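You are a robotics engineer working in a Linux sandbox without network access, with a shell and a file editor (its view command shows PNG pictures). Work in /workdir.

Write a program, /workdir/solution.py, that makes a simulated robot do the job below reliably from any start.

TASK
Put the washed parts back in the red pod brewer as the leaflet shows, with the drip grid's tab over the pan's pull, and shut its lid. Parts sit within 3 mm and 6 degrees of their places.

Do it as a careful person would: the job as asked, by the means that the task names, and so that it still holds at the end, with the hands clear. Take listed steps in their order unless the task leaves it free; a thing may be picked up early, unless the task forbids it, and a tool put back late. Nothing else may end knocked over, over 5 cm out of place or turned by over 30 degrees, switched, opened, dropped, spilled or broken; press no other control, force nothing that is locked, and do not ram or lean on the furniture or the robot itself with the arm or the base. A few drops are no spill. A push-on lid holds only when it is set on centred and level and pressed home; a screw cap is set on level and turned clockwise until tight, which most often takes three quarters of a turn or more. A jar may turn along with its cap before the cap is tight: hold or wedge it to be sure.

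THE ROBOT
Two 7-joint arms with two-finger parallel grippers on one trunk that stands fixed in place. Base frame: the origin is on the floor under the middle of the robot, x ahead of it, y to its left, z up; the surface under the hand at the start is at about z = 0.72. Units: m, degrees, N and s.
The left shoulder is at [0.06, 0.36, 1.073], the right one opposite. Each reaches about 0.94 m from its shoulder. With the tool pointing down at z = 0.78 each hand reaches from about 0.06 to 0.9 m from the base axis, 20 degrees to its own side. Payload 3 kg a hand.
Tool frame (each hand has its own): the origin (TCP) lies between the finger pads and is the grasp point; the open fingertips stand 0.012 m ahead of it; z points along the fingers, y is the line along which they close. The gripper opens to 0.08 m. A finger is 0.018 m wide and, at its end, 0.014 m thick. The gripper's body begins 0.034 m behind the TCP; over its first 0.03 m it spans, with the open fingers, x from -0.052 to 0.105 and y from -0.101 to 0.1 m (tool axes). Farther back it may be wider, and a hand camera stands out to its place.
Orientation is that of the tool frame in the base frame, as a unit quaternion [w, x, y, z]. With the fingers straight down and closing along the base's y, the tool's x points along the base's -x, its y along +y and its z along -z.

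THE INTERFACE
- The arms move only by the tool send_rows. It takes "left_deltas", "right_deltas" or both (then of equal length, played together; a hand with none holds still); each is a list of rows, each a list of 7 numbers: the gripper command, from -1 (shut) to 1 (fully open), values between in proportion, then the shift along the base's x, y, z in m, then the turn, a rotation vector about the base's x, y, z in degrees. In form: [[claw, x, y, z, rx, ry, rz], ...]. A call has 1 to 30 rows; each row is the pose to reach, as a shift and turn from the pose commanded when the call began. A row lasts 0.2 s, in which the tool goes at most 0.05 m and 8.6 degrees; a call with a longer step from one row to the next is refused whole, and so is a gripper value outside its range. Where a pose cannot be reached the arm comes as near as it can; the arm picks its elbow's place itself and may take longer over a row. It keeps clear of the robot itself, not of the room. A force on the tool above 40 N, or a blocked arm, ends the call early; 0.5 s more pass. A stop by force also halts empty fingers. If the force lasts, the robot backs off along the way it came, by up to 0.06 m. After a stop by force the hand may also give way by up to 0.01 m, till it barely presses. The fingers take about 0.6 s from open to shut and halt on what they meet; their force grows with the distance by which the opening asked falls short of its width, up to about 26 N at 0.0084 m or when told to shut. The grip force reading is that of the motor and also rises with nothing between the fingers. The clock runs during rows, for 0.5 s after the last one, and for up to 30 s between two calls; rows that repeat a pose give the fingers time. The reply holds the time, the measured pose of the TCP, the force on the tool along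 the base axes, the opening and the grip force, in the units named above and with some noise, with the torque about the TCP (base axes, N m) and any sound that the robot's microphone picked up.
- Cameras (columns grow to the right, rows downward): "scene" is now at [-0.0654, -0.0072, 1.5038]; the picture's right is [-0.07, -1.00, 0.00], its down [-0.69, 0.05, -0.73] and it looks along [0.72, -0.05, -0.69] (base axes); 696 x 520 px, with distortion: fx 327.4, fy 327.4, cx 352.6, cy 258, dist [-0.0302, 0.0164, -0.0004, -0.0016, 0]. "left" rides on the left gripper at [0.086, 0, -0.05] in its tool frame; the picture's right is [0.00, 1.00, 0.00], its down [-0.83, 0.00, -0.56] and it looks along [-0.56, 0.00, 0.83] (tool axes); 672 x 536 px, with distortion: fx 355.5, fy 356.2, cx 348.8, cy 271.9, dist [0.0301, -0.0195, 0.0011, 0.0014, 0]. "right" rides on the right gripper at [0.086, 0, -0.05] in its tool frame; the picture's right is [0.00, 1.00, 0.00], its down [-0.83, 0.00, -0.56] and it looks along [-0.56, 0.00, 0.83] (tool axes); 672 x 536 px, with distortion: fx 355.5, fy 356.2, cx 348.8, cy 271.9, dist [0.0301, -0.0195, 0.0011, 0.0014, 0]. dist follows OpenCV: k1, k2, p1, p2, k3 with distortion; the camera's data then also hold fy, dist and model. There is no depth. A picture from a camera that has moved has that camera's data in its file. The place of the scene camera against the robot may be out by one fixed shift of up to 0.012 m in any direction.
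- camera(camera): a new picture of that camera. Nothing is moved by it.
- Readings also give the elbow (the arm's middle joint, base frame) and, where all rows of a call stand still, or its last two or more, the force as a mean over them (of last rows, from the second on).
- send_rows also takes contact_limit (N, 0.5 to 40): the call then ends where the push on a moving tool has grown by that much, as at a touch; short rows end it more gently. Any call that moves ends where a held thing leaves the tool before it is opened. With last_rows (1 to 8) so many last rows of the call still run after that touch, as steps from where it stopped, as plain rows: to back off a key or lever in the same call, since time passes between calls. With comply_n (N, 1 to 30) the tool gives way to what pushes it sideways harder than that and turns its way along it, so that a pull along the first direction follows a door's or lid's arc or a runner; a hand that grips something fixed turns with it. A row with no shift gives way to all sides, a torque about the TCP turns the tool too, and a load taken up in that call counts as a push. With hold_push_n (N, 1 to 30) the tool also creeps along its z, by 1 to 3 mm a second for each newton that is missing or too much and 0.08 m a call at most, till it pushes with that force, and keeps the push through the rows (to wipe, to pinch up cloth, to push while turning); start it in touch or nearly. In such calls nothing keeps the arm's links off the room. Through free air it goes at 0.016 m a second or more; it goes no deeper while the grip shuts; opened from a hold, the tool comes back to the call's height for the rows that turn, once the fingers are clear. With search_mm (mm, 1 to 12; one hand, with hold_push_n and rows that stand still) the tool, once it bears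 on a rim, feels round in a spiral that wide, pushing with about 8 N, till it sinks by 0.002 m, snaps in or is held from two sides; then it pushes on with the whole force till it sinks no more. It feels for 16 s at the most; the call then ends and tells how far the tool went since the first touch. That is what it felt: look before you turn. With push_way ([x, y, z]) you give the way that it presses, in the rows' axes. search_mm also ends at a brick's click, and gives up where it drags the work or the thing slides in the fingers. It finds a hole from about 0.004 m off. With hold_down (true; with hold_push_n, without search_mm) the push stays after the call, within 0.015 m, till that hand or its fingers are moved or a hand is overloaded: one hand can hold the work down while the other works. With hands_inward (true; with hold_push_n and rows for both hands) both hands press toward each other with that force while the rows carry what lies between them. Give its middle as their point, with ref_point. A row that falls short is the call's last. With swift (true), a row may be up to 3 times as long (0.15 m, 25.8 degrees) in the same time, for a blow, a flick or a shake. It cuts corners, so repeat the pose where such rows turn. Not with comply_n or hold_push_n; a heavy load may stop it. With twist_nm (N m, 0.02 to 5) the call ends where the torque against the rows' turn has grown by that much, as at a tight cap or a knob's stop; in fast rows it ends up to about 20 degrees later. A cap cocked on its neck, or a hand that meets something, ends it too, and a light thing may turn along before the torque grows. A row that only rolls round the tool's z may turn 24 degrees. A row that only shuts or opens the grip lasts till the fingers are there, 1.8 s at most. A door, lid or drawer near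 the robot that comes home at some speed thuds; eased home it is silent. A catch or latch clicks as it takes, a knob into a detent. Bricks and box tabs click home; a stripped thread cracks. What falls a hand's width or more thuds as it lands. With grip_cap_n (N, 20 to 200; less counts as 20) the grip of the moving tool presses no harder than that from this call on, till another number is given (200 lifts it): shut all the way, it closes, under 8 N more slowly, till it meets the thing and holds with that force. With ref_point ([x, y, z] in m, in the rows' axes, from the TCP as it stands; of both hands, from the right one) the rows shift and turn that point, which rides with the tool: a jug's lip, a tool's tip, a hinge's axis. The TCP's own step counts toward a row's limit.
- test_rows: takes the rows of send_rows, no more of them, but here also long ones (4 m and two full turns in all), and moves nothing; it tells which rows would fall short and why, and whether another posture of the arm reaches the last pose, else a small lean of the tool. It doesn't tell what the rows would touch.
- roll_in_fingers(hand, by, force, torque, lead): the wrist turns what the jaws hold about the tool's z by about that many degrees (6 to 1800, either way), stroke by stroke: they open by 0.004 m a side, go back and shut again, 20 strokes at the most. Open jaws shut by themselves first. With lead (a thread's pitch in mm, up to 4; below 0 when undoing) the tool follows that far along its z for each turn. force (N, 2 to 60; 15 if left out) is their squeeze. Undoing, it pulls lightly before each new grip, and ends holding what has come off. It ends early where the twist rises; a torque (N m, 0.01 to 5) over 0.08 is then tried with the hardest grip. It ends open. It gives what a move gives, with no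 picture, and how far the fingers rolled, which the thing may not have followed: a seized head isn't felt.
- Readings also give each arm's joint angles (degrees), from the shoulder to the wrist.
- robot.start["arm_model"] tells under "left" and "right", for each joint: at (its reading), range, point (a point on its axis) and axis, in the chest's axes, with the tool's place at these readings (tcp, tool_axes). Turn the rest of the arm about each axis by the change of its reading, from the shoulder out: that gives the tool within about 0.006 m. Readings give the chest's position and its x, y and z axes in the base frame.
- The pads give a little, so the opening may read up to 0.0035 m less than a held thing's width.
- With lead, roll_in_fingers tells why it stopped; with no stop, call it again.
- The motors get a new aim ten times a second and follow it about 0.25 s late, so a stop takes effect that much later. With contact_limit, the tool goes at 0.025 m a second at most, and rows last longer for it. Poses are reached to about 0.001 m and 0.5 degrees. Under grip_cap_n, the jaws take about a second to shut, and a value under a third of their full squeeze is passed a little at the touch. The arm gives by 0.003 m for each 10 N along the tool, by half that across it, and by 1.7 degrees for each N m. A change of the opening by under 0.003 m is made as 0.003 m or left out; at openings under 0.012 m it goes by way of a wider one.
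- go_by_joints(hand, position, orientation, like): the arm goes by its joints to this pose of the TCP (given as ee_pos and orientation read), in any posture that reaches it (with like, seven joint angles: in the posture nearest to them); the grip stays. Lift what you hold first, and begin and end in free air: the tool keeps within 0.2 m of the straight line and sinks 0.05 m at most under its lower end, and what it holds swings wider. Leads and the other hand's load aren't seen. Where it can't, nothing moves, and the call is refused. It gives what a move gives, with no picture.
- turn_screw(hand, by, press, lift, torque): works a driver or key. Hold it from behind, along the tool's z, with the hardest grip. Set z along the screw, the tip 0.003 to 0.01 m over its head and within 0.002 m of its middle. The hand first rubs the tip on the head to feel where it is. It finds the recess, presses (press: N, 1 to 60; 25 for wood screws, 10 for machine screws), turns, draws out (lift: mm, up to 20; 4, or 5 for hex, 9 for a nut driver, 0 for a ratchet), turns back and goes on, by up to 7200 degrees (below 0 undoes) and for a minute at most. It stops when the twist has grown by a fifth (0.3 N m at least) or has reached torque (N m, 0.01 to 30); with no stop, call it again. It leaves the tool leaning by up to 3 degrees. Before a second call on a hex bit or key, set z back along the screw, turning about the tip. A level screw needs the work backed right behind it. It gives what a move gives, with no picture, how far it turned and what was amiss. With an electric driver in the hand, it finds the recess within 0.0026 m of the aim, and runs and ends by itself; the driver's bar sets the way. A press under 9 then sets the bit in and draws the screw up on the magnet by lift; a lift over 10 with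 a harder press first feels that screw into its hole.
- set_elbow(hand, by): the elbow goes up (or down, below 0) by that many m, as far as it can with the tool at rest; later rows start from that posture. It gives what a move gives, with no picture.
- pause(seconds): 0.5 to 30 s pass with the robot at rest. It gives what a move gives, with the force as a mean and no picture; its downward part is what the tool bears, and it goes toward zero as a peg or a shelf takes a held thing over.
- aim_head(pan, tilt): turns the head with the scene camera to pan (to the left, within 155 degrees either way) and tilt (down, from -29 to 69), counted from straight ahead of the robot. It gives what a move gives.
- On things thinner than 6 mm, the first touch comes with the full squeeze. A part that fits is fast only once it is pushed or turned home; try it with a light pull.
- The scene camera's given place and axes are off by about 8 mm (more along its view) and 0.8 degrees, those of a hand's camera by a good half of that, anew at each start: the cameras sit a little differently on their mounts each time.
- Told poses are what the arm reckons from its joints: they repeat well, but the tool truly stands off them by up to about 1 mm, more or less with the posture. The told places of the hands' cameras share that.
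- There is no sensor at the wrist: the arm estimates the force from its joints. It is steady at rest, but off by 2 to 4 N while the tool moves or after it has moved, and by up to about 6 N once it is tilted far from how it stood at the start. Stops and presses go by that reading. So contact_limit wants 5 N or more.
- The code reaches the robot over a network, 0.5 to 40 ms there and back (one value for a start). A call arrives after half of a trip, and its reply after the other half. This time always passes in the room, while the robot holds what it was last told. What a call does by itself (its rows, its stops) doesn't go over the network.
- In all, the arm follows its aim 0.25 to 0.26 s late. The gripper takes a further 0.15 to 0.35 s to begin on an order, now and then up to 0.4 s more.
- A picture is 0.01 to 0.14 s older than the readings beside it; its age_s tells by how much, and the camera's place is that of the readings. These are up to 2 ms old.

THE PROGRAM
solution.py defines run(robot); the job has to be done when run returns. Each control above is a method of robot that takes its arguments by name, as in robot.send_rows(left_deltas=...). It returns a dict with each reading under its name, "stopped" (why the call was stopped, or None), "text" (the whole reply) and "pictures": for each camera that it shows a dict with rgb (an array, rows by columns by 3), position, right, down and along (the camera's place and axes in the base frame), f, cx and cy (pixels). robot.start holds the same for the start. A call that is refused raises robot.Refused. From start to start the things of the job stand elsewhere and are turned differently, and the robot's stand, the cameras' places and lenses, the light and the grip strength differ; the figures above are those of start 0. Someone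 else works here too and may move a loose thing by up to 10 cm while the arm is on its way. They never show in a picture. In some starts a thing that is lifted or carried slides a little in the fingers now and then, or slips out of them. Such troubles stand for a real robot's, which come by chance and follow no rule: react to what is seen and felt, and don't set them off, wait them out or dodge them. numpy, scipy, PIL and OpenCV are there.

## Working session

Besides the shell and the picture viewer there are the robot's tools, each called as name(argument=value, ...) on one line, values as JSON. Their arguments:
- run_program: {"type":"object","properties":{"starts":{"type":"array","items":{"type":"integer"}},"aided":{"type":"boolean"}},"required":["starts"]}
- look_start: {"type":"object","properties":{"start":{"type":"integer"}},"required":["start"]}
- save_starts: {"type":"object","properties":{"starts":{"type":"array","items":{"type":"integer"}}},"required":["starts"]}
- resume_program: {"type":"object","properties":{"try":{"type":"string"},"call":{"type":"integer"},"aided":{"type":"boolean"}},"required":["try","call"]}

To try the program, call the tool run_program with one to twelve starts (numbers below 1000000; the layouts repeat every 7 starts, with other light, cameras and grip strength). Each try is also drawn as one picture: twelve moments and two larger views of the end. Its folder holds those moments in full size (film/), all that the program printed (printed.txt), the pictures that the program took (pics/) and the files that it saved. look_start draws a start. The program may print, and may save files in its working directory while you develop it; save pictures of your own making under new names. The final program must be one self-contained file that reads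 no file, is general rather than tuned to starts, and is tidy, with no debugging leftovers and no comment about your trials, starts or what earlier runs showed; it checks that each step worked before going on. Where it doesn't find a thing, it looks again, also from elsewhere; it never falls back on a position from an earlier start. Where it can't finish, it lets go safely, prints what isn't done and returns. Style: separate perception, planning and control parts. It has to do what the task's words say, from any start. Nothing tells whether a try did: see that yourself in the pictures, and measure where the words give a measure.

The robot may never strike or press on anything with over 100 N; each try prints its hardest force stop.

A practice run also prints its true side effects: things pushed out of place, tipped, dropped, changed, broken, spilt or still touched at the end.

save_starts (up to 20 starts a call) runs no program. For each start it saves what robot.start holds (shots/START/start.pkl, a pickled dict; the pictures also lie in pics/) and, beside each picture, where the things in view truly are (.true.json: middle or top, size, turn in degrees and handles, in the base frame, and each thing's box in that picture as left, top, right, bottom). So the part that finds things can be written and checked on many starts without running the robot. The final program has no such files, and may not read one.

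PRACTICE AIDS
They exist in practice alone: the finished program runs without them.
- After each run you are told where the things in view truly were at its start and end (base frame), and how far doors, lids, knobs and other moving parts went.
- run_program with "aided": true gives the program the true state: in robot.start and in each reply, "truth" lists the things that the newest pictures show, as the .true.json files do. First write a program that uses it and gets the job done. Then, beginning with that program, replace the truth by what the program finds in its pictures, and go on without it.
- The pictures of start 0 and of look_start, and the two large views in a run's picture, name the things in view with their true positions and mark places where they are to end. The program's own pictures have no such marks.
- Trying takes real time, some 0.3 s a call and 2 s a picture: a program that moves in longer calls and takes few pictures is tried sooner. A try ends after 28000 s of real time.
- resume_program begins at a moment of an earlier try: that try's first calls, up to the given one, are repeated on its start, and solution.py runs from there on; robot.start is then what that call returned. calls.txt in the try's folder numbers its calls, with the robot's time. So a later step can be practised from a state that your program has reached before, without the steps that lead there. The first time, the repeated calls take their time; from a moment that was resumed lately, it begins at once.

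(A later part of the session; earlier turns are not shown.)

```bash
cd /workdir && cat src/d_vision.py
```

```text
# ======================================================================================
# Perception: pictures and edges
# ======================================================================================

MOUNT = pose((0.086, 0, -0.05), np.array([[0, 1, 0], [-0.8264, 0, -0.5631], [-0.5631, 0, 0.8264]]).T)
PAD_EDGES = (((0.0015, -0.00547), (0.0085, -0.00562), (0, 0, -1)), ((0.0002, -0.005), (0.0001, -0.001), (0, -1, 0)))


def finger_shape(gap):
    """What the fingers hide from their own camera, and the top and inner edges of their pads."""
    shape = Shape(0.001)
    for sign in (1, -1):
        inner = gap / 2 - 0.002
        shape.box(both(0.012), (sign * inner, sign * (inner + 0.020)), (-0.015, 0.014), "robot", outline=False)
        shape.box(both(0.014), (sign * inner, sign * (inner + 0.034)), (-0.040, -0.004), "robot", outline=False)
        for start, end, across in PAD_EDGES:
            ends = [(-0.009, sign * (gap / 2 + y), z) for y, z in (start, end)]
            shape.line_mark(*ends, np.multiply(across, (1, sign, 1)), "black", "table", (1, 0, 0))
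    return shape.done()


class Calibration:
    """A hand camera's pose relative to its told pose, and the pixels by which bright bleeds into dark."""

    def __init__(self):
        self.error, self.bleed = np.eye(4), 0.3


class View:
    """A picture from a hand camera."""

    def __init__(self, picture, gap, calibration):
        self.rgb = picture["rgb"].astype(np.float32) / 255
        axes = np.column_stack([picture["right"], picture["down"], picture["along"]])
        self.told = pose(picture["position"], Rotation.from_matrix(axes).as_matrix())
        self.tool = self.told @ inverse(MOUNT)
        self.calibration = calibration
        self.focal = np.array([picture["f"], picture.get("fy", picture["f"])])
        self.centre = np.array([picture["cx"], picture["cy"]])
        self.lens = np.asarray(picture.get("dist", np.zeros(5)), float)
        self.fingers = Body(finger_shape(gap), self.tool)

    @property
    def camera(self):
        return self.told @ self.calibration.error

    def pixels(self, local):
        """Projects points that are given in the camera's frame."""
        k1, k2, p1, p2, k3 = self.lens
        depth = np.maximum(local[..., 2], 1e-3)
        x, y = np.clip(local[..., 0] / depth, -1.3, 1.3), np.clip(local[..., 1] / depth, -1.3, 1.3)
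        r2 = x * x + y * y
        gain = 1 + r2 * (k1 + r2 * (k2 + r2 * k3)) + 2 * (p1 * y + p2 * x)
        return np.stack([x * gain + p2 * r2, y * gain + p1 * r2], axis=-1) * self.focal + self.centre

    def project(self, points):
        return self.pixels(apply(inverse(self.camera), points))

    def shows(self, pixels, margin=6):
        return ((pixels >= margin) & (pixels < np.array(self.rgb.shape[1::-1]) - margin)).all(axis=-1)

    def sample(self, pixels):
        grid = pixels.astype(np.float32)
        return cv2.remap(self.rgb, grid[..., 0], grid[..., 1], cv2.INTER_LINEAR, borderMode=cv2.BORDER_REPLICATE)

    def table_colour(self):
        points = [(x, y, TABLE_HEIGHT) for x in np.arange(*TABLE_AREA[0], 0.01) for y in np.arange(*TABLE_AREA[1], 0.01)]
        pixels = self.project(np.array(points))
        pixels = pixels[self.shows(pixels)]
        colours = self.sample(pixels[None])[0] if len(pixels) > 20 else self.rgb[::16, ::16].reshape(-1, 3)
        low, high = np.percentile(colours.min(axis=1), (55, 90))
        return np.median(colours[(colours.min(axis=1) >= low) & (colours.min(axis=1) <= high)], axis=0)


def trace(eye, targets, bodies):
    """Depth and colour of what is seen toward each target, and the depth of glass on the way."""
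    rays = unit(targets - eye)
    depth, glass = np.full((2, len(rays)), np.inf)
    colour = np.tile(COLOURS["table"], (len(rays), 1))
    for body in bodies:
        reach, tone = body.shape.hit(apply(inverse(body.frame), eye), rays @ body.frame[:3, :3])
        if body.shape.is_glass:
            glass = np.minimum(glass, reach)
        else:
            colour[reach < depth] = tone[reach < depth]
            depth = np.minimum(depth, reach)
    colour[glass < depth] = colour[glass < depth] * COLOURS["glass"] + GLASS_SHEEN
    return depth, colour, glass


class Edges:
    """The edge samples of a body that a view should show, with the colour step across each."""

    def __init__(self, view, body, others=(), stride=1):
        shape, camera = body.shape, view.camera
        eye = apply(inverse(body.frame), camera[:3, 3])
        index = np.arange(0, len(shape.point), stride)
        point, tangent, first, second = (a[index] for a in (shape.point, shape.tangent, shape.first, shape.second))
        radius, side, is_mark = shape.radius[index, None], shape.side[index], shape.is_mark[index]
        sight = eye - point
        sight_across = sight - dot(sight, tangent)[:, None] * tangent
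        lateral = unit(np.cross(tangent, sight_across))
        lateral *= np.where(side != 0, side, np.sign(dot(lateral, first + second * ~is_mark[:, None])))[:, None]
        sine = np.minimum(radius / np.linalg.norm(sight_across, axis=1, keepdims=True), 1)
        normal = sine * unit(sight_across) + np.sqrt(1 - sine ** 2) * lateral
        on_outline = (dot(normal, first) >= 0) & (dot(normal, second) >= 0)
        keep = np.where(is_mark, dot(unit(sight), second) > 0.2, on_outline)
        surface = point + radius * normal
        keep &= view.shows(view.project(apply(body.frame, surface)))
        corner = np.where(side[:, None] != 0, surface, point + radius * (first + second))
        index, surface, corner, lateral, tangent, is_mark = (
            a[keep] for a in (index, surface, corner, lateral, tangent, is_mark))

        distance = np.linalg.norm(corner - eye, axis=1)
        probes = np.vstack([corner - 0.0004 * lateral, corner + 0.0004 * lateral, corner + 0.0018 * lateral])
        depth, colour, glass = trace(camera[:3, 3], apply(body.frame, probes), [body, view.fingers, *others])
        colour = colour.reshape(3, -1, 3)
        cover = (depth if shape.is_glass else np.minimum(depth, glass)).reshape(3, -1)
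        inner, outer = np.where(is_mark[:, None], [shape.inner[index], shape.outer[index]], colour[:2])
        if is_fallen(body.frame) and body.lowest() < TABLE_HEIGHT + 0.005:       # it lies in its own shadow
            outer[(outer == COLOURS["table"]).all(axis=1)] *= 0.75
        keep = (cover[:2] > distance - 0.004 - shape.radius[index] / 4).all(axis=0) & ~np.isnan(colour).any(axis=(0, 2))
        keep |= body is view.fingers
        keep &= is_mark | (np.abs(colour[2] - colour[1]).max(axis=1) < 0.1)
        keep &= np.linalg.norm(outer - inner, axis=1) > 0.15

        self.view = view
        self.inner, self.outer, self.cue = inner[keep], outer[keep], (outer - inner)[keep]
        self.polarity = np.sign(self.cue.sum(axis=1)) * ~is_mark[keep]
        self.points = apply(body.frame, surface[keep])
        self.pixel = view.project(self.points)
        self.along = unit(view.project(self.points + 1e-3 * tangent[keep] @ body.frame[:3, :3].T) - self.pixel)
        outward = view.project(self.points + 1e-3 * lateral[keep] @ body.frame[:3, :3].T) - self.pixel
        self.normal = self.along[:, ::-1] * (1, -1)
        self.normal *= np.sign(dot(self.normal, outward))[:, None]

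    def __len__(self):
        return len(self.points)

    def search(self, reach):
        """Finds each edge in the picture, within `reach` pixels of where it is expected."""
        self.offset, self.found = np.zeros(len(self)), np.zeros(len(self), bool)
        if not len(self):
            return self
        steps = np.arange(-reach - 3, reach + 3.01, 0.5)
        line = self.pixel[:, None] + steps[:, None] * self.normal[:, None]
        colours = sum(self.view.sample(line + s * self.along[:, None]) for s in (-2, -1, 0, 1, 2)) / 5
        signal = dot(colours, (self.cue / dot(self.cue, self.cue)[:, None])[:, None])
        kernel = np.arange(-5, 6) * np.exp(-np.arange(-5, 6) ** 2 / 8)
        slope = cv2.filter2D(signal, -1, kernel[None] / kernel[6:].sum())[:, 5:-5]
        steps = steps[6:-6]
        left, middle, right = slope[:, :-2], slope[:, 1:-1], slope[:, 2:]
        merit = np.where((middle >= left) & (middle > right), np.minimum(middle, 0.6), 0)
        pick = np.arange(len(self)), (merit * np.exp(-(steps / reach) ** 2)).argmax(axis=1)
        bend = np.minimum(left[pick] - 2 * middle[pick] + right[pick], -1e-9)
        self.found = merit[pick] > 0.15
        self.offset = steps[pick[1]] + 0.25 * (left[pick] - right[pick]) / bend
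        self.offset += self.view.calibration.bleed * self.polarity
        return self

    def gradient(self):
        """How far each sample moves across its edge, in pixels for each metre of a base-frame shift."""
        camera = self.view.camera
        local = apply(inverse(camera), self.points)
        across = self.normal * self.view.focal / local[:, 2:]
        return np.column_stack([across, -dot(across, local[:, :2]) / local[:, 2]]) @ camera[:3, :3].T
```

```bash
cd /workdir && cat src/e_locate.py
```

```text
# ======================================================================================
# Perception: finding and fitting poses
# ======================================================================================

# How far a guessed pose may be out, along and about each axis.
ON_TABLE = spread((0.02, 0.02, 0.0005), (0.1, 0.1, 20))
IN_PLACE = spread((0.0006, 0.0006, 0.0001), (0.05, 0.05, 0.5))
IN_FINGERS = spread((0.005, 0.0004, 0.005), (0.5, 10, 0.7))
AS_GRIPPED = spread((0.001, 0.0003, 0.0005), (0.15, 0.8, 0.4))
ANYHOW = spread(0.004, 3)
STEADY = spread(0.0007, 0.12)
NUDGED = spread((0.003, 0.003, 0.0007), (0.12, 0.12, 0.7))
SHIFTED = spread((0.02, 0.02, 0.0005), (0.05, 0.05, 5))
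HINGED = spread(0.0002, (0.03, 5, 0.03))


class Unknown:
    """A body whose pose is to be fitted, and how far it may shift along and turn about an anchor's axes."""

    def __init__(self, body, sigma, anchor=None):
        self.body, self.sigma = body, sigma
        self.anchor = body.frame.copy() if anchor is None else anchor
        self.mounted = inverse(self.anchor) @ body.frame
        self.twist = np.zeros(6)

    def advance(self, step):
        self.twist += step
        self.body.frame = self.anchor @ from_twist(self.twist) @ self.mounted


def twist_columns(edges, gradient, frame):
    return np.hstack([gradient @ frame[:3, :3], np.cross(edges.points - frame[:3, 3], gradient) @ frame[:3, :3]])


def fit(views, unknowns, scenery, reaches=(5, 3, 2.5), calibration=None, with_pads=False):
    """Moves the unknown bodies, and corrects `calibration` if given, till model and picture edges meet."""
    bodies = [u.body for u in unknowns] + list(scenery)
    for reach in reaches:
        sigma, value = [u.sigma for u in unknowns], [u.twist for u in unknowns]
        if calibration is not None:
            sigma += [spread(0.005, 0.5), [0.15]]
            value += [to_twist(calibration.error), [calibration.bleed - 0.3]]
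        weight, value = np.concatenate(sigma) ** -2.0, np.concatenate(value)
        rows, offsets = [], []
        for view, (k, unknown) in itertools.product(views, enumerate(unknowns)):
            edges = Edges(view, unknown.body, [b for b in bodies if b is not unknown.body]).search(reach)
            gradient, row = edges.gradient(), np.zeros((len(edges), len(value)))
            row[:, 6 * k:6 * k + 6] = twist_columns(edges, gradient, unknown.anchor @ shift(*unknown.twist[:3]))
            if calibration is not None:
                row[:, -7:-1], row[:, -1] = -twist_columns(edges, gradient, view.camera), -edges.polarity
            rows.append(row[edges.found])
            offsets.append(edges.offset[edges.found])
        for view in views if with_pads else ():
            edges = Edges(view, view.fingers).search(reach)
            row = np.pad(-twist_columns(edges, edges.gradient(), view.camera), ((0, 0), (len(value) - 7, 1)))
            rows.append(row[edges.found])
            offsets.append(edges.offset[edges.found])
        rows, offsets, step = np.vstack(rows), np.concatenate(offsets), np.zeros(len(value))
        for scale in np.geomspace(reach / 2, max(reach / 8, 0.4), 6):
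            weighted = rows.T / (1 + ((offsets - rows @ step) / scale) ** 2)
            step = np.linalg.solve(weighted @ rows + np.diag(weight), weighted @ offsets - weight * value)
        for k, unknown in enumerate(unknowns):
            unknown.advance(step[6 * k:6 * k + 6])
        if calibration is not None:
            calibration.error = calibration.error @ from_twist(step[-7:-1])
            calibration.bleed += step[-1]


def agreement(views, body, scenery):
    """How many of the body's edge samples the pictures bear out, and how many they should."""
    searched = [Edges(view, body, scenery).search(2.5) for view in views]
    return sum(np.sum(e.found & (np.abs(e.offset) < 1.0)) for e in searched), sum(len(e) for e in searched)


def support(views, body, scenery):
    agreeing, expected = agreement(views, body, scenery)
    return float(agreeing / max(expected, 0.08 * len(body.shape.point)))


def is_certain(quality, frame):
    """Whether a thing with this support counts as found; the edges of a fallen one are fainter."""
    return frame is not None and quality > (0.6 if is_fallen(frame) else 0.7)


def is_missing(view, body, scenery, samples):
    """Whether the view should show at least so many samples of the body, and does not."""
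    agreeing, expected = agreement([view], body, scenery)
    return expected > samples and agreeing < 0.22 * expected


class Matcher:
    """Scores many poses of a thing at once, by edges of the right slant within `slack` pixels."""

    BINS = 16

    def __init__(self, view, kind, shade, slack):
        self.view, self.kind, self.shade = view, kind, shade
        image = cv2.GaussianBlur(shade(*tones(cv2.GaussianBlur(view.rgb, (0, 0), 0.7), view.table_colour())), (0, 0), 0.8)
        dx, dy = (cv2.Sobel(image, cv2.CV_32F, *order) / 2.5 for order in ((1, 0), (0, 1)))
        strength = np.clip(np.hypot(dx, dy) * 1.5 - 0.5, 0, 1)
        slant = np.arctan2(dy, dx)
        disc = cv2.getStructuringElement(cv2.MORPH_ELLIPSE, (2 * slack + 1, 2 * slack + 1))
        layers = []
        for angle in 2 * np.pi * np.arange(self.BINS) / self.BINS:
            layer = strength * (np.cos(slant - angle) > 0.92)
            layers.append(cv2.GaussianBlur(cv2.dilate(layer.astype(np.float32), disc), (0, 0), slack / 2))
        self.layers = np.pad(np.array(layers), ((0, 0), (1, 1), (1, 1)))

    def best(self, frame, shifts, scenery=(), stride=1):
        """The score and pose of the best among the given base-frame shifts of `frame`."""
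        edges = Edges(self.view, Body(self.kind.shape, frame), scenery, stride)
        rise = self.shade(*tones(edges.outer)) - self.shade(*tones(edges.inner))
        used = np.abs(rise) > 0.7
        normal = edges.normal[used] * np.sign(rise[used, None])
        bins = np.round(np.arctan2(normal[:, 1], normal[:, 0]) * self.BINS / (2 * np.pi)).astype(int) % self.BINS
        camera = self.view.camera
        local = apply(inverse(camera), edges.points[used]) + (shifts @ camera[:3, :3])[:, None]
        pixel = np.clip(self.view.pixels(local.astype(np.float32)) + 1.5, 0, np.array(self.layers.shape[:0:-1]) - 1)
        scores = self.layers[bins, pixel[..., 1].astype(int), pixel[..., 0].astype(int)].sum(axis=1)
        scores /= max(used.sum(), 0.06 * len(self.kind.shape.point) / stride) + 3
        return float(scores.max()), pose(shifts[scores.argmax()]) @ frame


def lattice(extent, step, first=(1, 0, 0), second=(0, 1, 0)):
    ticks = np.arange(-extent, extent + 1e-9, step)
    return (ticks[:, None, None] * np.array(first) + ticks[:, None] * np.array(second)).reshape(-1, 3)


def around(frame):
    """The area into which a thing may have been shifted."""
    return [(middle - 0.12, middle + 0.12) for middle in frame[:2, 3]]


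def leading(scored, count, apart):
    """The best poses that lie at least `apart` or 25 degrees from each other."""
    chosen = []
    for _, frame in sorted(scored, key=lambda entry: -entry[0]):
        if all(d > apart or a > 25 for d, a in (gap_between(frame, other) for other in chosen)):
            chosen.append(frame)
        if len(chosen) == count:
            break
    return chosen


def fitted(views, kind, frame, sigma, scenery, anchor=None, reaches=(6, 4, 3, 2.5)):
    """The support and pose of one thing, fitted from a guess."""
    body = Body(kind.shape, frame)
    fit(views, [Unknown(body, sigma, anchor)], scenery, reaches)
    return support(views, body, scenery), body.frame


def best_of(results):
    return max(results, key=lambda result: result[0], default=(0.0, None))


def overlaps(kind, frame, scenery):
    points = apply(frame, kind.middle + 0.8 * (kind.shape.point[::4] - kind.middle))
    return any(np.mean(b.distance(points) == 0) > 0.03 for b in scenery)


def refine_on_table(view, kind, guesses, scenery, extent=0.012):
    """The support and pose of the best fit near any of the guesses."""
    matchers, results = [Matcher(view, kind, shade, 2) for shade in kind.shades], []
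    for guess in guesses:
        anchor, starts = pose(apply(guess, kind.middle)), [guess]
        turned = [anchor @ turn("z", a) @ inverse(anchor) @ guess for a in (range(-9, 10, 3) if kind.period_at(guess) else [0])]
        for matcher in matchers:
            starts += leading([matcher.best(frame, lattice(extent, 0.002), scenery) for frame in turned], 2, 0.005)
        results += [fitted([view], kind, frame, ON_TABLE, scenery, anchor) for frame in starts]
    return best_of((quality * min(1.0, share_in_sight(view, Body(kind.shape, frame), scenery) / 0.6), frame)
                   for quality, frame in results if not overlaps(kind, frame, scenery))


def find_on_table(view, kind, height, scenery, area, rest=np.eye(4)):
    """Searches the part of the table in `area` (x and y limits) for a thing in one of its rests."""
    matcher, cell, period = Matcher(view, kind, kind.shades[0], 4), 0.08, kind.period_at(rest)
    stride = len(kind.shape.point) // 350 + 1
    yaws = np.arange(-period / 2, period / 2, 12) if period else [0]
    scored = []
    for x, y in itertools.product(*(np.arange(low + cell / 2, high + cell / 2, cell) for low, high in area)):
        if view.shows(view.project(np.array([x, y, height])), -20):
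            scored += [matcher.best(flat(x, y, height, yaw) @ rest, lattice(cell / 2, 0.008), (), stride) for yaw in yaws]
    scored = [entry for entry in sorted(scored, key=lambda entry: -entry[0])[:80]
              if not overlaps(kind, entry[1], scenery)]
    return refine_on_table(view, kind, leading(scored, 5, 0.02), scenery)


def find_in_fingers(view, kind, tool, hold, scenery):
    """The support and pose of a part that has slid or turned between the pads; a turn counts against it."""
    shifts = lattice(0.018, 0.001, tool[:3, 0], tool[:3, 2]) + 0.008 * tool[:3, 2]
    guesses = [(tool @ shift(z=slide) @ hold, AS_GRIPPED) for slide in np.arange(0.002, 0.017, 0.002)]
    guesses.append((tool @ hold, IN_FINGERS))
    for shade in kind.shades:
        matcher = Matcher(view, kind, shade, 2)
        scored = [matcher.best(tool @ turn("y", a) @ hold, shifts, scenery) for a in np.arange(-30, 30.1, 1.5)]
        guesses += [(frame, IN_FINGERS) for frame in leading(scored, 4, 0.003)]
    results = [fitted([view], kind, frame, sigma, scenery, tool) for frame, sigma in guesses]
    likeliest = inverse(tool) @ best_of(results)[1]
    results += [fitted([view], kind, tool @ turn("y", a) @ likeliest, IN_FINGERS, scenery, tool) for a in (-4, -2, 2, 4)]
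    return best_of((quality - min(gap_between(tool @ hold, frame)[1] / 100, 0.1), frame) for quality, frame in results)


def share_in_sight(view, body, scenery):
    """Roughly how much of a body is within the picture and not hidden."""
    points = apply(body.frame, body.shape.point[::6])
    eye = view.camera[:3, 3]
    depth, _, glass = trace(eye, points, [view.fingers, *(b for b in scenery if b is not body)])
    free = np.minimum(depth, glass) > np.linalg.norm(points - eye, axis=1)
    return float(np.mean(free & view.shows(view.project(points))))


def outdoes(quality, rival, lead):
    """Whether a fit is good and has this lead over a rival, or is fair and far ahead of it."""
    return quality > max(rival + lead, 0.65) or quality > max(rival + 0.3, 0.5)


class Load:
    """A part in the fingers: its pose in the tool frame as gripped and as last measured, and where it lay."""

    def __init__(self, kind, grip, hold, origin):
        self.kind, self.grip, self.gripped, self.hold, self.origin = kind, grip, hold, hold, origin

    def measure(self, view, tool, scenery):
        kind = HELD_TANK if self.kind is TANK else self.kind
        kept = support([view], Body(kind.shape, tool @ self.hold), scenery)
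        quality, frame = fitted([view], kind, tool @ self.gripped, AS_GRIPPED, scenery, tool)
        if max(kept, quality) < 0.8:
            better, slid = find_in_fingers(view, kind, tool, self.gripped, scenery)
            if outdoes(better, max(kept, quality), 0.15):
                quality, frame, self.gripped = better, slid, inverse(tool) @ slid
        if outdoes(quality, kept, 0):
            self.hold = inverse(tool) @ frame


class Scene:
    """What is known of the table and the things on it."""

    def __init__(self):
        self.table = TABLE_HEIGHT
        self.brewer = None          # its pose
        self.lid = LID_OPEN         # its angle
        self.loose = {}             # the poses of parts that lie about
        self.seated = {}            # the poses of parts in the brewer, in the brewer's frame

    def frame(self, kind):
        if kind is BREWER:
            return self.brewer
        if kind is LID:
            return self.brewer @ HINGE @ turn("y", self.lid)
        return self.brewer @ self.seated[kind] if kind in self.seated else self.loose[kind]

    def bodies(self, *without):
        kinds = [BREWER, LID, *self.seated, *self.loose] if self.brewer is not None else []
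        return [Body(kind.shape, self.frame(kind)) for kind in kinds if kind not in without]

    def place(self, step):
        return self.frame(step.parent) @ step.place

    def after(self, step):
        """The scene as it will be once a step is done."""
        later = copy.copy(self)
        later.loose = {kind: frame for kind, frame in self.loose.items() if kind is not step.kind}
        later.seated = {**self.seated, step.kind: inverse(self.brewer) @ self.place(step)}
        return later

    def moving(self, kind, frame):
        """The scene as it will be with a loose part at `frame`."""
        later = copy.copy(self)
        later.loose = {**self.loose, kind: frame}
        return later

    def guess_brewer(self, view):
        """Finds the brewer roughly, with a camera that is not yet calibrated."""
        quality, frame = find_on_table(view, BREWER, self.table, [], BREWER_AREA)
        if quality > 0.25:
            self.brewer = frame
        return quality > 0.25

    def calibrate(self, views, calibration):
        """Fits the brewer and a camera's errors to several views, with the pads in them; returns whether they agree."""
        brewer, scenery = Body(BREWER.shape, self.brewer), self.bodies(BREWER)
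        unknown = Unknown(brewer, spread((0.02, 0.02, 0.003), (0.1, 0.1, 5)))
        fit(views, [unknown], scenery, (18, 12, 8), calibration)
        fit(views, [unknown], scenery, (24, 18, 12, 8, 5, 3, 2.5), calibration, with_pads=True)
        agreed = (support(views, brewer, scenery) > 0.5
                  and all(fitted([view], BREWER, brewer.frame, STEADY, scenery)[0] > 0.65 for view in views))
        if agreed:
            self.brewer, height = brewer.frame, brewer.frame[2, 3]
            self.table = TABLE_HEIGHT if abs(height - TABLE_HEIGHT) < 0.003 else height
        return agreed

    def brewer_in(self, view, others=()):
        """The brewer's pose as this view has it, with its arm's own small errors."""
        scenery = [*self.bodies(BREWER), *others]
        quality, frame = fitted([view], BREWER, self.brewer, STEADY, scenery, None, (4, 2.5))
        if quality < 0.5:
            wider = fitted([view], BREWER, self.brewer, NUDGED, scenery, None, (14, 9, 6, 4, 2.5))
            quality, frame = wider if wider[0] > quality + 0.15 else (quality, frame)
        if quality < 0.5 and is_missing(view, Body(BREWER.shape, frame), scenery, 150):
            raise Trouble("the brewer is no longer where it was")
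        return frame if quality > 0.5 else self.brewer

    def tie_brewer_to(self, view, others=()):
        self.brewer = self.brewer_in(view, others)

    def tie_to_brewer(self, view, others=()):
        view.told = self.brewer @ inverse(self.brewer_in(view, others)) @ view.told

    def track_brewer(self, view, others=()):
        """Measures the brewer afresh, also if it has been shifted; returns whether it was found."""
        before = self.brewer
        for reaches in ((5, 3, 2.5), (24, 16, 10, 6, 3, 2.5), None):
            guess = before
            if reaches is None:
                guess = find_on_table(view, BREWER, self.table, others, around(before))[1]
            self.brewer = before if guess is None else guess
            for reach in reaches or (5, 3, 2.5):
                scenery = [*self.bodies(BREWER, LID), *others]
                quality, self.brewer = fitted([view], BREWER, self.brewer, SHIFTED, scenery, None, [reach])
            if quality > 0.6:
                return True
        self.brewer = before
        return False

    def read_lid(self, view):
        """Measures the lid's angle; returns whether the lid was found."""
        hinge, scenery = self.brewer @ HINGE, self.bodies(LID)
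        quality, frame = best_of(fitted([view], LID, hinge @ turn("y", angle), HINGED, scenery, None, (8, 4, 2.5))
                                 for angle in np.linspace(0, LID_OPEN, 22))
        if quality > 0.5:
            self.lid = np.degrees(to_twist(inverse(hinge) @ frame)[4])
        return quality > 0.5

    def spot(self, view, kind, area, to_beat=0.0):
        """Looks for a loose part within `area`; returns whether it is there."""
        quality, frame = to_beat - 0.1, None
        for rest in kind.rests:
            if quality < 0.85:
                found = find_on_table(view, kind, self.table, self.bodies(kind), area, rest)
                quality, frame = found if found[0] > quality + 0.1 else (quality, frame)
        if is_certain(quality, frame):
            self.loose[kind] = frame
        return is_certain(quality, frame)

    def support_in_place(self, view, step):
        """The support for a part being in its place, or only wanting a push."""
        if step.parent not in (BREWER, *self.seated):
            return 0.0
        quality, frame = best_of(fitted([view], step.kind, shift(z=height) @ self.place(step), ANYHOW, self.bodies())
                                 for height in np.arange(0, step.snug + 0.001, 0.004))
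        return quality if step.is_home(self, frame, step.snug + 0.0025) else 0.0

    def locate(self, view, step):
        """Looks for a part on the table and in its place; returns whether it was found."""
        in_place = self.support_in_place(view, step)
        if not self.spot(view, step.kind, TABLE_AREA, in_place) and in_place > 0.6:
            self.seated[step.kind] = inverse(self.brewer) @ self.place(step)
        return step.kind in (*self.loose, *self.seated)

    def follow(self, view, kind):
        """Measures a loose part afresh, also if it has been moved; returns whether it was found."""
        quality, frame = refine_on_table(view, kind, [self.loose[kind]], self.bodies(kind))
        unmoved = frame is not None and gap_between(frame, self.loose[kind])[0] < 0.002
        near = is_certain(quality + 0.15 * unmoved, frame)
        if near:
            self.loose[kind] = frame
        if near and (unmoved or quality > 0.85):
            return True
        return self.spot(view, kind, around(self.loose[kind]), quality) or near

    def review(self, view, *without):
        """Follows those loose parts that the view should show and does not."""
        for kind in [k for k in self.loose if k not in without]:
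            if is_missing(view, Body(kind.shape, self.loose[kind]), self.bodies(kind), 50):
                self.follow(view, kind)
```

```bash
cd /workdir && cat src/g_control.py src/h_job.py
```

```text
# ======================================================================================
# Control
# ======================================================================================

ELBOW_UP = [0, 10, 0, 110, 0, 80, -20]


class Arm:
    """One arm with its gripper and camera."""

    def __init__(self, robot, side):
        self.robot, self.side = robot, side
        self.calibration, self.load = Calibration(), None
        self._read(robot.start)
        self.claw = float(np.clip(self.gap / 0.04 - 1, -1, 1))

    def _read(self, reply):
        w, x, y, z = reply[f"{self.side}_orientation"]
        self.tool = pose(reply[f"{self.side}_ee_pos"], Rotation.from_quat([x, y, z, w]).as_matrix())
        self.gap = reply[f"{self.side}_finger_gap"]
        self.joints = reply[f"{self.side}_joint angles"]
        self.force = np.array(reply[f"{self.side}_contact_force"])
        return reply

    def _send(self, poses, **limits):
        """Plays tool poses as rows; returns why the call stopped, if it did."""
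        rows = []
        for target in poses:
            turned = Rotation.from_matrix(target[:3, :3] @ self.tool[:3, :3].T).as_rotvec(degrees=True)
            rows.append([float(v) for v in (self.claw, *(target[:3, 3] - self.tool[:3, 3]), *turned)])
        try:
            stopped = self._read(self.robot.send_rows(**{f"{self.side}_deltas": rows}, **limits))["stopped"]
        except self.robot.Refused as refusal:
            raise Trouble(f"a move was refused: {refusal}") from None
        if self.load and not self.holds(self.load.grip.width):
            name, self.load = self.load.kind.name, None
            raise Trouble(f"the {name} slipped out of the fingers")
        return stopped

    def is_wound_up(self):
        return max(abs(self.joints[0]), abs(self.joints[2])) > 70 or abs(self.joints[4]) > 100

    def unwind(self, target):
        """Goes by the joints to `target`, in the posture with the elbow up."""
        x, y, z, w = Rotation.from_matrix(target[:3, :3]).as_quat().tolist()
        try:
            self._read(self.robot.go_by_joints(hand=self.side, position=target[:3, 3].tolist(),
                                               orientation=[w, x, y, z], like=ELBOW_UP))
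        except self.robot.Refused as refusal:
            raise Trouble(f"the {self.side} arm cannot unwind: {refusal}") from None

    def hand(self):
        return Body(hand_shape(self.gap), self.tool)

    def holds(self, width):
        return max(width - 0.004, 0.001) < self.gap < width + 0.006

    def look(self):
        picture = self.robot.camera(camera=self.side)["pictures"][self.side]
        view = View(picture, self.gap, self.calibration)
        self.tool = view.tool
        return view

    def set_opening(self, width):
        self.claw = float(np.clip(width / 0.04 - 1, -1, 1))
        self._send([self.tool] * 4)

    def grasp(self, width):
        """Closes with the full force on something of this width; returns whether it is held."""
        self.set_opening(max(width - 0.015, 0))
        return self.holds(width)

    def move(self, target, pace=1.0):
        """Goes straight through free air, easing in and out; backs off from anything that it runs into."""
        start = self.tool
        for _ in range(3):
            distance, angle = span(self.side, self.tool, target)
            count = int(max(distance / 0.028, angle / 5) / pace) + 2
            if count > 28:
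                self.move(between(self.side, self.tool, target, [0.5])[0], pace)
                return self.move(target, pace)
            shares = (1 - np.cos(np.linspace(0, np.pi, count + 1)[1:])) / 2
            stopped = self._send(between(self.side, self.tool, target, [*shares, 1]))
            if stopped and "left the tool" not in stopped:      # a slip is told by the opening
                raise Trouble(f"the {self.side} arm stopped: {stopped}")
            distance, angle = gap_between(self.tool, target)
            if distance < 0.003 and angle < 1.5:
                return None
            if np.linalg.norm(self.force) > 12:
                self._send(between(self.side, self.tool, start, [0.015 / max(span(self.side, self.tool, start)[0], 0.015)] * 2))
                raise Trouble(f"the {self.side} arm ran into something")
        raise Trouble(f"the {self.side} arm fell short")

    def follow(self, poses, limit):
        """Goes slowly through poses that lie close together; returns whether it met something."""
        return bool(self._send(list(poses) + [poses[-1]], contact_limit=limit))

    def feel(self, target, limit=6.0):
        """Goes slowly to `target`, slowest at the end; returns whether it met something."""
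        distance, angle = gap_between(self.tool, target)
        count = int(np.clip(max(distance / 0.0028, angle / 0.8), 2, 28))
        return self.follow(between(self.side, self.tool, target, 1 - np.linspace(1, 0, count + 1)[1:] ** 1.4), limit)

    def press(self, direction, force):
        """From a touch, pushes with `force` for two seconds."""
        self._send([self.tool] * 10, hold_push_n=force, push_way=[float(v) for v in direction])


# ======================================================================================
# The job
# ======================================================================================

CROSSING = 0.19
PARKING = (0.67, 0.44, 1.03, -20, 0)
LOOKOUTS = ((0.58, 0.26, 1.09, 0, -8), (0.60, 0.40, 1.06, -15, 0), (0.70, 0.26, 1.10, -45, -5), (0.52, 0.10, 1.12, 0, -14))
NUDGES = [(0, 0), (0, 0)] + [(r * np.cos(a), r * np.sin(a)) for r, first in ((0.0012, 0), (0.002, np.pi / 4))
                             for a in first + np.array([0, 2, 1, 3]) * np.pi / 2]
ATTEMPTS = 14


def lookout(side, x, y, z, heading, lean):
    return tool_pose((x, y * OUTWARD[side], z), heading * OUTWARD[side], lean)


class Job:
    def __init__(self, robot):
        self.arms = {side: Arm(robot, side) for side in OUTWARD}
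        self.scene = Scene()
        self.surveyed = set()
        self.has_drawn_brewer = False

    # Getting about

    def other(self, arm):
        return next(other for other in self.arms.values() if other is not arm)

    def space(self, arm):
        load = Body(arm.load.kind.shape, arm.load.hold) if arm.load else None
        return Space(arm.side, arm.gap, [*self.scene.bodies(), self.other(arm).hand()], self.scene.table, load)

    def travel(self, arm, goal):
        """An empty hand crosses the table above the tallest part, wherever that may be by now."""
        space = self.space(arm)
        if space.clearance(arm.tool) < 0.002:
            ways_out = [backed(arm.tool, 0.025), shift(z=0.025) @ arm.tool, shift(x=-0.025, z=0.005) @ arm.tool]
            arm.move(max(ways_out, key=space.clearance), 0.4)
        low = arm.load or np.linalg.norm((goal - arm.tool)[:2, 3]) < 0.04
        way = space.route(arm.tool, goal, 0.0 if low else self.scene.table + CROSSING)
        if way is None:
            raise Trouble(f"the {arm.side} arm has no free way")
        for waypoint in way:
            arm.move(waypoint, 0.7 if arm.load else 1.0)

    def park(self, arm, post=None):
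        parking = lookout(arm.side, *PARKING)
        if arm.is_wound_up():
            try:
                self.travel(arm, parking)
            except Trouble:
                arm.move(shift(z=max(self.scene.table + 0.4 - arm.tool[2, 3], 0)) @ arm.tool)
            arm.unwind(shift(z=max(arm.tool[2, 3] - parking[2, 3], 0)) @ parking)
        post = parking if post is None else post
        if gap_between(arm.tool, post)[0] > 0.01:
            self.travel(arm, post)

    def take_turn(self, side, post=None):
        """Returns this side's arm, with the other one parked or at `post`."""
        arm = self.arms[side]
        if arm.is_wound_up() or (post is not None and arm.tool[1, 3] * OUTWARD[side] < 0 and arm.tool[2, 3] > 0.9):
            self.park(arm)
        self.park(self.other(arm), post)
        return arm

    # Finding things

    def survey(self, side, attempt):
        """Finds the brewer, calibrates the hand's camera on it from several sides, and spots the parts."""
        scene = self.scene
        for arm in self.arms.values():
            if not self.surveyed and arm.tool[2, 3] < LOOKOUTS[0][2] - 0.005:
                arm.move(shift(z=LOOKOUTS[0][2] - arm.tool[2, 3]) @ arm.tool)
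        arm = self.take_turn(side)
        arm.set_opening(0.08)
        self.travel(arm, lookout(side, *LOOKOUTS[attempt % len(LOOKOUTS)]))
        views = [arm.look()]
        if (attempt or not self.surveyed) and not scene.guess_brewer(views[0]):
            raise Trouble("the brewer is not to be seen")
        for distance, heading, lean in ((0.33, -80, 8), (0.30, -45, 28), (0.33, 0, 12), (0.40, -25, -8)):
            self.travel(arm, vantage(side, scene, (0, 0, 0.11), distance, heading * OUTWARD[side], lean))
            views.append(arm.look())
        if not scene.calibrate(views, arm.calibration):
            arm.calibration = Calibration()
            raise Trouble("the pictures of the brewer do not agree")
        self.surveyed.add(side)
        for step in STEPS:
            if step.side == side:
                scene.spot(views[0], step.kind, (TABLE_AREA[0], sorted((0.0, 0.52 * OUTWARD[side]))))
        return True

    def check_brewer(self):
        """Measures the brewer afresh with a free hand's camera, in case it has been shifted."""
        arm = min(self.arms.values(), key=lambda arm: (bool(arm.load), arm.tool[2, 3]))
        other = self.other(arm)
        if not other.load:
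            self.park(other)
        for place in LOOKOUTS[:3]:
            self.travel(arm, lookout(arm.side, *place))
            if self.scene.track_brewer(arm.look(), [other.hand()]):
                return
        raise Trouble("the brewer is nowhere to be seen")

    def search(self, step):
        """Looks for a part, on the table and in its place, from one lookout after the other."""
        for side in sorted(OUTWARD, key=lambda name: name != step.side):
            arm = self.take_turn(side)
            arm.set_opening(0.08)
            for place in LOOKOUTS:
                self.travel(arm, lookout(side, *place))
                view = arm.look()
                self.scene.review(view, step.kind)
                if self.scene.locate(view, step):
                    return True
        return False

    def sight(self, arm, kind, tolerance):
        """Measures the part that the hand is about to take; returns the view if it is where it was."""
        before, view = self.scene.loose[kind], arm.look()
        self.scene.review(view, kind)
        if not self.scene.follow(view, kind):
            del self.scene.loose[kind]
            raise Moved(f"the {kind.name} is no longer where it was")
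        distance, angle = gap_between(before, self.scene.loose[kind])
        if distance > tolerance or angle > 6:
            raise Moved(f"the {kind.name} has been moved")
        return view

    def measure(self, arm):
        """Measures the held part against the brewer in a new picture; returns the part's pose."""
        load, scene = arm.load, self.scene
        held, scenery = Body(load.kind.shape, arm.tool @ load.hold), []
        if STEP_OF[load.kind].thin:
            view, scenery = self.other(arm).look(), [arm.hand()]
            scene.tie_to_brewer(view, [held, *scenery])
        else:
            view = arm.look()
            scene.tie_brewer_to(view, [held])
        load.measure(view, arm.tool, scene.bodies() + scenery)
        return arm.tool @ load.hold

    # Handling parts

    def pick(self, arm, transfer):
        scene, kind, grip = self.scene, transfer.kind, transfer.grip
        scene.loose[kind] = transfer.frame
        above = backed(transfer.tool, STAND_OFF)
        self.travel(arm, shift(z=max(scene.table + CROSSING - above[2, 3], 0.03)) @ above)
        arm.set_opening(grip.opening)
        views = [self.sight(arm, kind, 0.01)]
        self.travel(arm, backed(scene.loose[kind] @ grip.approach, STAND_OFF))
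        views.append(self.sight(arm, kind, 0.005))
        frame = scene.loose[kind]
        _, frame = fitted(views, kind, frame, ON_TABLE, scene.bodies(kind), pose(frame[:3, 3]), (4, 2.5))
        tool = frame @ grip.approach
        arm.move(backed(tool, 0.028))
        if arm.feel(tool):
            arm.move(backed(tool, STAND_OFF), 0.5)
            raise Moved(f"the fingers met something at the {kind.name}")
        if not arm.grasp(grip.width):
            arm.set_opening(grip.opening)
            arm.move(backed(tool, STAND_OFF), 0.5)
            raise Moved(f"the fingers missed the {kind.name}")
        del scene.loose[kind]
        miss = inverse(arm.tool) @ tool
        arm.load = Load(kind, grip, shift(y=-miss[1, 3]) @ miss @ inverse(grip.tool), frame)
        arm.move(shift(z=0.02) @ arm.tool, 0.5)

    def let_go(self, arm):
        load, arm.load = arm.load, None
        arm.set_opening(load.grip.opening - 0.003)
        arm.move(backed(arm.tool, STAND_OFF), 0.5)

    def set_down(self, arm, frame):
        kind = arm.load.kind
        self.travel(arm, shift(z=HOVER) @ frame @ inverse(arm.load.hold))
        if not STEP_OF[kind].thin:
            self.measure(arm)
            arm.move(shift(z=HOVER) @ frame @ inverse(arm.load.hold), 0.5)
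        if not arm.feel(shift(z=0.01) @ frame @ inverse(arm.load.hold)):
            arm.feel(shift(z=-0.0005) @ frame @ inverse(arm.load.hold))
        self.scene.loose[kind] = frame
        self.let_go(arm)

    def empty_hands(self):
        for arm in [arm for arm in self.arms.values() if arm.load]:
            load = arm.load
            for hold in (load.hold, inverse(load.grip.tool)):
                load.hold = hold
                stop = setting_down(STEP_OF[load.kind], arm.side, Grip(inverse(hold), load.grip.width, 0.016), self.scene)
                if stop is not None:
                    break
            self.set_down(arm, load.origin if stop is None else stop)

    def draw_brewer(self, goal):
        """Pulls the brewer a little nearer by one of its rails."""
        arm, scene = self.take_turn("right"), self.scene
        arm.set_opening(RAIL.opening)
        self.travel(arm, backed(scene.brewer @ RAIL.tool, STAND_OFF))
        scene.tie_brewer_to(arm.look())
        try:
            arm.move(backed(scene.brewer @ RAIL.tool, 0.028))
            if arm.feel(scene.brewer @ RAIL.tool) or not arm.grasp(RAIL.width):
                raise Trouble("the fingers missed the brewer's rail")
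            self.has_drawn_brewer = True
            arm.feel(goal @ RAIL.tool, 30)
            scene.brewer = goal
        finally:
            arm.set_opening(RAIL.opening)
            arm.move(backed(arm.tool, STAND_OFF), 0.5)
        self.check_brewer()

    def line_up(self, arm, step, offset):
        """Brings the held part to an offset from its place, by sight."""
        for _ in range(4):
            frame = self.measure(arm)
            goal = self.scene.place(step) @ offset
            error = to_twist(inverse(goal) @ frame)
            askew = np.degrees(np.linalg.norm(error[3:] if step.kind.period else error[3:5])) > 0.5
            if not askew and np.linalg.norm(error[:2]) < 0.0007 and abs(error[2]) < 0.002:
                return
            self.check_hold(arm, step)
            before = arm.tool
            if arm.feel(goal @ inverse(arm.load.hold) if askew else pose(goal[:3, 3] - frame[:3, 3]) @ before, 10):
                arm.move(before, 0.3)
                raise Trouble(f"the {step.kind.name} met something on its way in")

    def check_hold(self, arm, step):
        """Makes sure that the hand still fits to the brewer, as the part now sits in the fingers."""
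        space = Space(arm.side, arm.gap, self.scene.bodies(), self.scene.table)
        place = shift(z=0.002) @ self.scene.place(step)
        if min(space.clearance(place @ offset @ inverse(arm.load.hold)) for offset in step.way[1:]) < 0.0003:
            raise Trouble(f"the {step.kind.name} has turned too far in the fingers")

    def put_in(self, arm, step):
        scene = self.scene
        self.check_hold(arm, step)
        self.travel(arm, scene.place(step) @ step.way[0] @ inverse(arm.load.hold))
        for nudge in NUDGES:
            way = [shift(*nudge) @ offset for offset in step.way[1:]]
            self.line_up(arm, step, way[0])
            trail = []
            for offset in way[1:]:
                trail.append(arm.tool)
                met = arm.feel(scene.place(step) @ offset @ inverse(arm.load.hold))
                frame = self.measure(arm)
                if met and gap_between(frame, scene.place(step) @ offset)[0] > 0.0025:
                    break
            if step.is_home(scene, frame, step.snug + 0.0015):
                scene.seated[step.kind] = inverse(scene.brewer) @ scene.place(step)
                return self.let_go(arm)
            for waypoint in reversed(trail):
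                arm.move(waypoint, 0.3)
        raise Trouble(f"the {step.kind.name} does not go in")

    def tamp(self, arm, step):
        """Pushes a part home with the fingertips."""
        tips, edge = step.grips[0].tool[:3, :3], np.array([0.009, 0, 0.012])
        tool = self.scene.place(step) @ pose(step.top - tips @ edge, tips)
        arm.set_opening(step.apart)
        arm.move(shift(z=step.snug + 0.008) @ tool)
        arm.feel(shift(z=-0.0045) @ tool)
        touching = arm.tool[2, 3] - tool[2, 3] > -0.0035
        for force in (12, 22, 30) if touching else ():
            arm.press(-UP, force)
            if arm.tool[2, 3] - tool[2, 3] < 0.0007:
                break
        arm.move(shift(z=0.022) @ arm.tool, 0.5)
        arm.move(backed(arm.tool, 0.03))
        arm.set_opening(0.06)

    def confirm(self, arm, step):
        """Measures a part that has been let go in its place."""
        kind, scene = step.kind, self.scene
        views, scenery = [arm.look()], scene.bodies(kind)
        scene.tie_brewer_to(views[0])
        if step.thin:
            views.append(self.other(arm).look())
            scene.tie_to_brewer(views[1], [arm.hand()])
        quality, frame = fitted(views, kind, scene.place(step), ANYHOW, scenery)
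        if quality > 0.45 and step.is_home(scene, frame, 0.0025):
            scene.seated[kind] = inverse(scene.brewer) @ fitted(views, kind, scene.place(step), IN_PLACE, scenery)[1]
            return True
        del scene.seated[kind]
        raise Trouble(f"the {kind.name} does not sit right")

    def fit_part(self, step, attempt):
        """One move toward having a step done; returns whether it is."""
        scene = self.scene
        nearer = None if scene.seated or self.has_drawn_brewer else plan_drawing(scene)
        if nearer is not None:
            self.draw_brewer(nearer)
        post = side_view(scene) if step.thin else None
        for other in STEPS:
            if other.kind not in (*scene.loose, *scene.seated) and not self.search(other) and other is step:
                raise Hopeless(f"the {step.kind.name} is nowhere to be seen")
        if step.kind in scene.seated:
            arm = self.take_turn(step.side, post)
            self.travel(arm, backed(scene.place(step) @ step.grips[0].tool, STAND_OFF))
        else:
            transfer = plan_transfer(step, scene, attempt // 3)
            if transfer is None:
                del scene.loose[step.kind]
                raise Moved(f"no hand can get at the {step.kind.name}")
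            arm = self.take_turn(transfer.side, post if transfer.stop is None else None)
            self.pick(arm, transfer)
            if transfer.stop is not None:
                self.set_down(arm, transfer.stop)
                return False
            self.put_in(arm, step)
        if step.top:
            self.tamp(arm, step)
        return self.confirm(arm, step)

    # The lid

    def lid_is_shut(self, arm):
        for heading in (-75, -55, -90):
            self.travel(arm, lid_view(self.scene, heading))
            view = arm.look()
            if self.scene.track_brewer(view) and self.scene.read_lid(view):
                return self.scene.lid < 1.5
        raise Trouble("the lid cannot be made out")

    def shut_lid(self, attempt):
        """Leads the lid down by its handle and presses it home; returns whether it is shut."""
        arm, scene = self.take_turn("left"), self.scene
        arm.set_opening(0.06)
        if self.lid_is_shut(arm):
            return True
        tool = lid_tool(scene, scene.lid)
        self.travel(arm, backed(tool, 0.03))
        try:
            if arm.feel(tool):
                raise Trouble("the fingers met something at the lid")
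            if not arm.grasp(HANDLE_WIDTH):
                raise Trouble("the fingers missed the lid's handle")
            for end, pace, limit in ((55, 2.0, 25), (8, 2.0, 25), (-1, 0.4, 8)):
                angles = np.arange(end, scene.lid, pace)[::-1]
                if len(angles) and arm.follow([lid_tool(scene, angle) for angle in angles[-29:]], limit):
                    scene.lid = lid_angle(scene, arm.tool)
                    break
                scene.lid = max(min(end, scene.lid), 0)
            if scene.lid < 8:
                arm.press(-UP, min(15 + 10 * attempt, 30))
        finally:
            arm.set_opening(0.06)
            arm.move(backed(arm.tool, 0.05))
        return self.lid_is_shut(arm)

    # The whole

    def insist(self, action, *subject):
        """Repeats an action till it reports success, and takes stock after each setback."""
        unsettled = False
        for attempt in range(ATTEMPTS):
            try:
                if unsettled and len(self.surveyed) == len(self.arms):
                    self.check_brewer()
                    self.empty_hands()
                unsettled = False
                if action(*subject, attempt):
                    return
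            except Trouble as trouble:
                print(f"Setback: {trouble}.")
                unsettled = not isinstance(trouble, Moved)
        raise Hopeless("too many setbacks")

    def withdraw(self):
        """Sets down whatever is still held and takes both hands clear."""
        for action in (self.empty_hands, self.empty_hands, *(partial(self.park, arm) for arm in self.arms.values())):
            try:
                action()
            except Trouble as trouble:
                print(f"While withdrawing: {trouble}.")

    def run(self):
        try:
            for side in ("right", "left"):
                self.insist(self.survey, side)
            for step in STEPS:
                self.insist(self.fit_part, step)
            self.insist(self.shut_lid)
            print("All parts are in place and the lid is shut.")
        except Hopeless as reason:
            missing = [f"the {step.kind.name} is not in" for step in STEPS if step.kind not in self.scene.seated]
            print(f"Stopping, since {reason}. Not done: {', '.join(missing + ['the lid is not shut'])}.")
        self.withdraw()


def run(robot):
    Job(robot).run()
```

```bash
cd /workdir && ls; ls runs 2>/dev/null | tail -5; cat dev/ov.py | head -40; cat dev/chk.py
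```

```text
dev
pics
runs
shots
solution.py
src
src_018
start0
026_start48
026_start49
026_start50
026_start51
026_start52
"""python3 dev/ov.py RUN cols scale half kind1,kind2 n1 n2 ... : overlays of the state saved with the NEXT view's bodies if suffix +"""
import sys; sys.path.insert(0,'/workdir/dev')
from core import *
BY={k.name:k for k in (BREWER,PAN,GRID,TANK,FILTER,COVER,HOLDER,LID)}
def load(run,n):
    d=pickle.load(open(f'{run}/v{int(n):03d}.pkl','rb')); c=Calibration(); c.error,c.bleed=d['error'],d['bleed']
    v=View(d,d['gap'],c); v.d=d; v.bodies={BY[k]:Body(BY[k].shape,f) for k,f in d['bodies'].items()}; return v
F=np.array([1e3]*3+[57.296]*3)
np.set_printoptions(suppress=True,linewidth=200,precision=2)
def crop(v,es,sc=2,g=.7,pad=25):
    im=draw(v,es,sc,g,0); P=(np.array(v.rgb.shape[1::-1])-1-np.vstack([e.pixel for e in es]))*sc
    if not len(P): return im[::2,::2].copy()
    x0,y0=np.maximum(P.min(0)-pad*sc,0).astype(int); x1,y1=(P.max(0)+pad*sc).astype(int)
    return im[y0:y1,x0:x1].copy()
def over(run,n,kind,sc=2,g=.7,frame=None,pad=25):
    v=load(run,n); b=v.bodies[kind] if frame is None else Body(kind.shape,frame)
    e=Edges(v,b,[x for k,x in v.bodies.items() if k is not kind]).search(2.5)
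    im=crop(v,[e],sc,g,pad); cv2.putText(im,f'{n} {kind.name}',(3,14),0,.5,(255,0,0),1); return im
"""relative end poses from the last truth in each run"""
import sys,glob,pickle,re,numpy as np
for run in sorted(glob.glob('runs/'+sys.argv[1]+'_*'),key=lambda r:int(r.split('start')[1])):
    t=open(run+'/log.txt').read()
    tries=[(k.split()[-1],len(re.findall('TRY '+k,t))) for k in ('drip pan','drip grid','water tank','water filter','tank cover','pod holder')]
    errs=[np.abs(np.array(m.split(),float)).max() for m in re.findall(r'ERR \[([^\]]*)\]',t)]
    print(run[9:],' '.join(f'{k}:{n}' for k,n in tries if n!=1),'maxERR',max(errs,default=0),'stops',len(re.findall('<<stop',t)),'unwind',t.count('UNWIND'),'lid',re.findall(r'lid read \w+ (\S+)',t),'heard',re.findall(r"heard[^\]]*",t)[:3])
```

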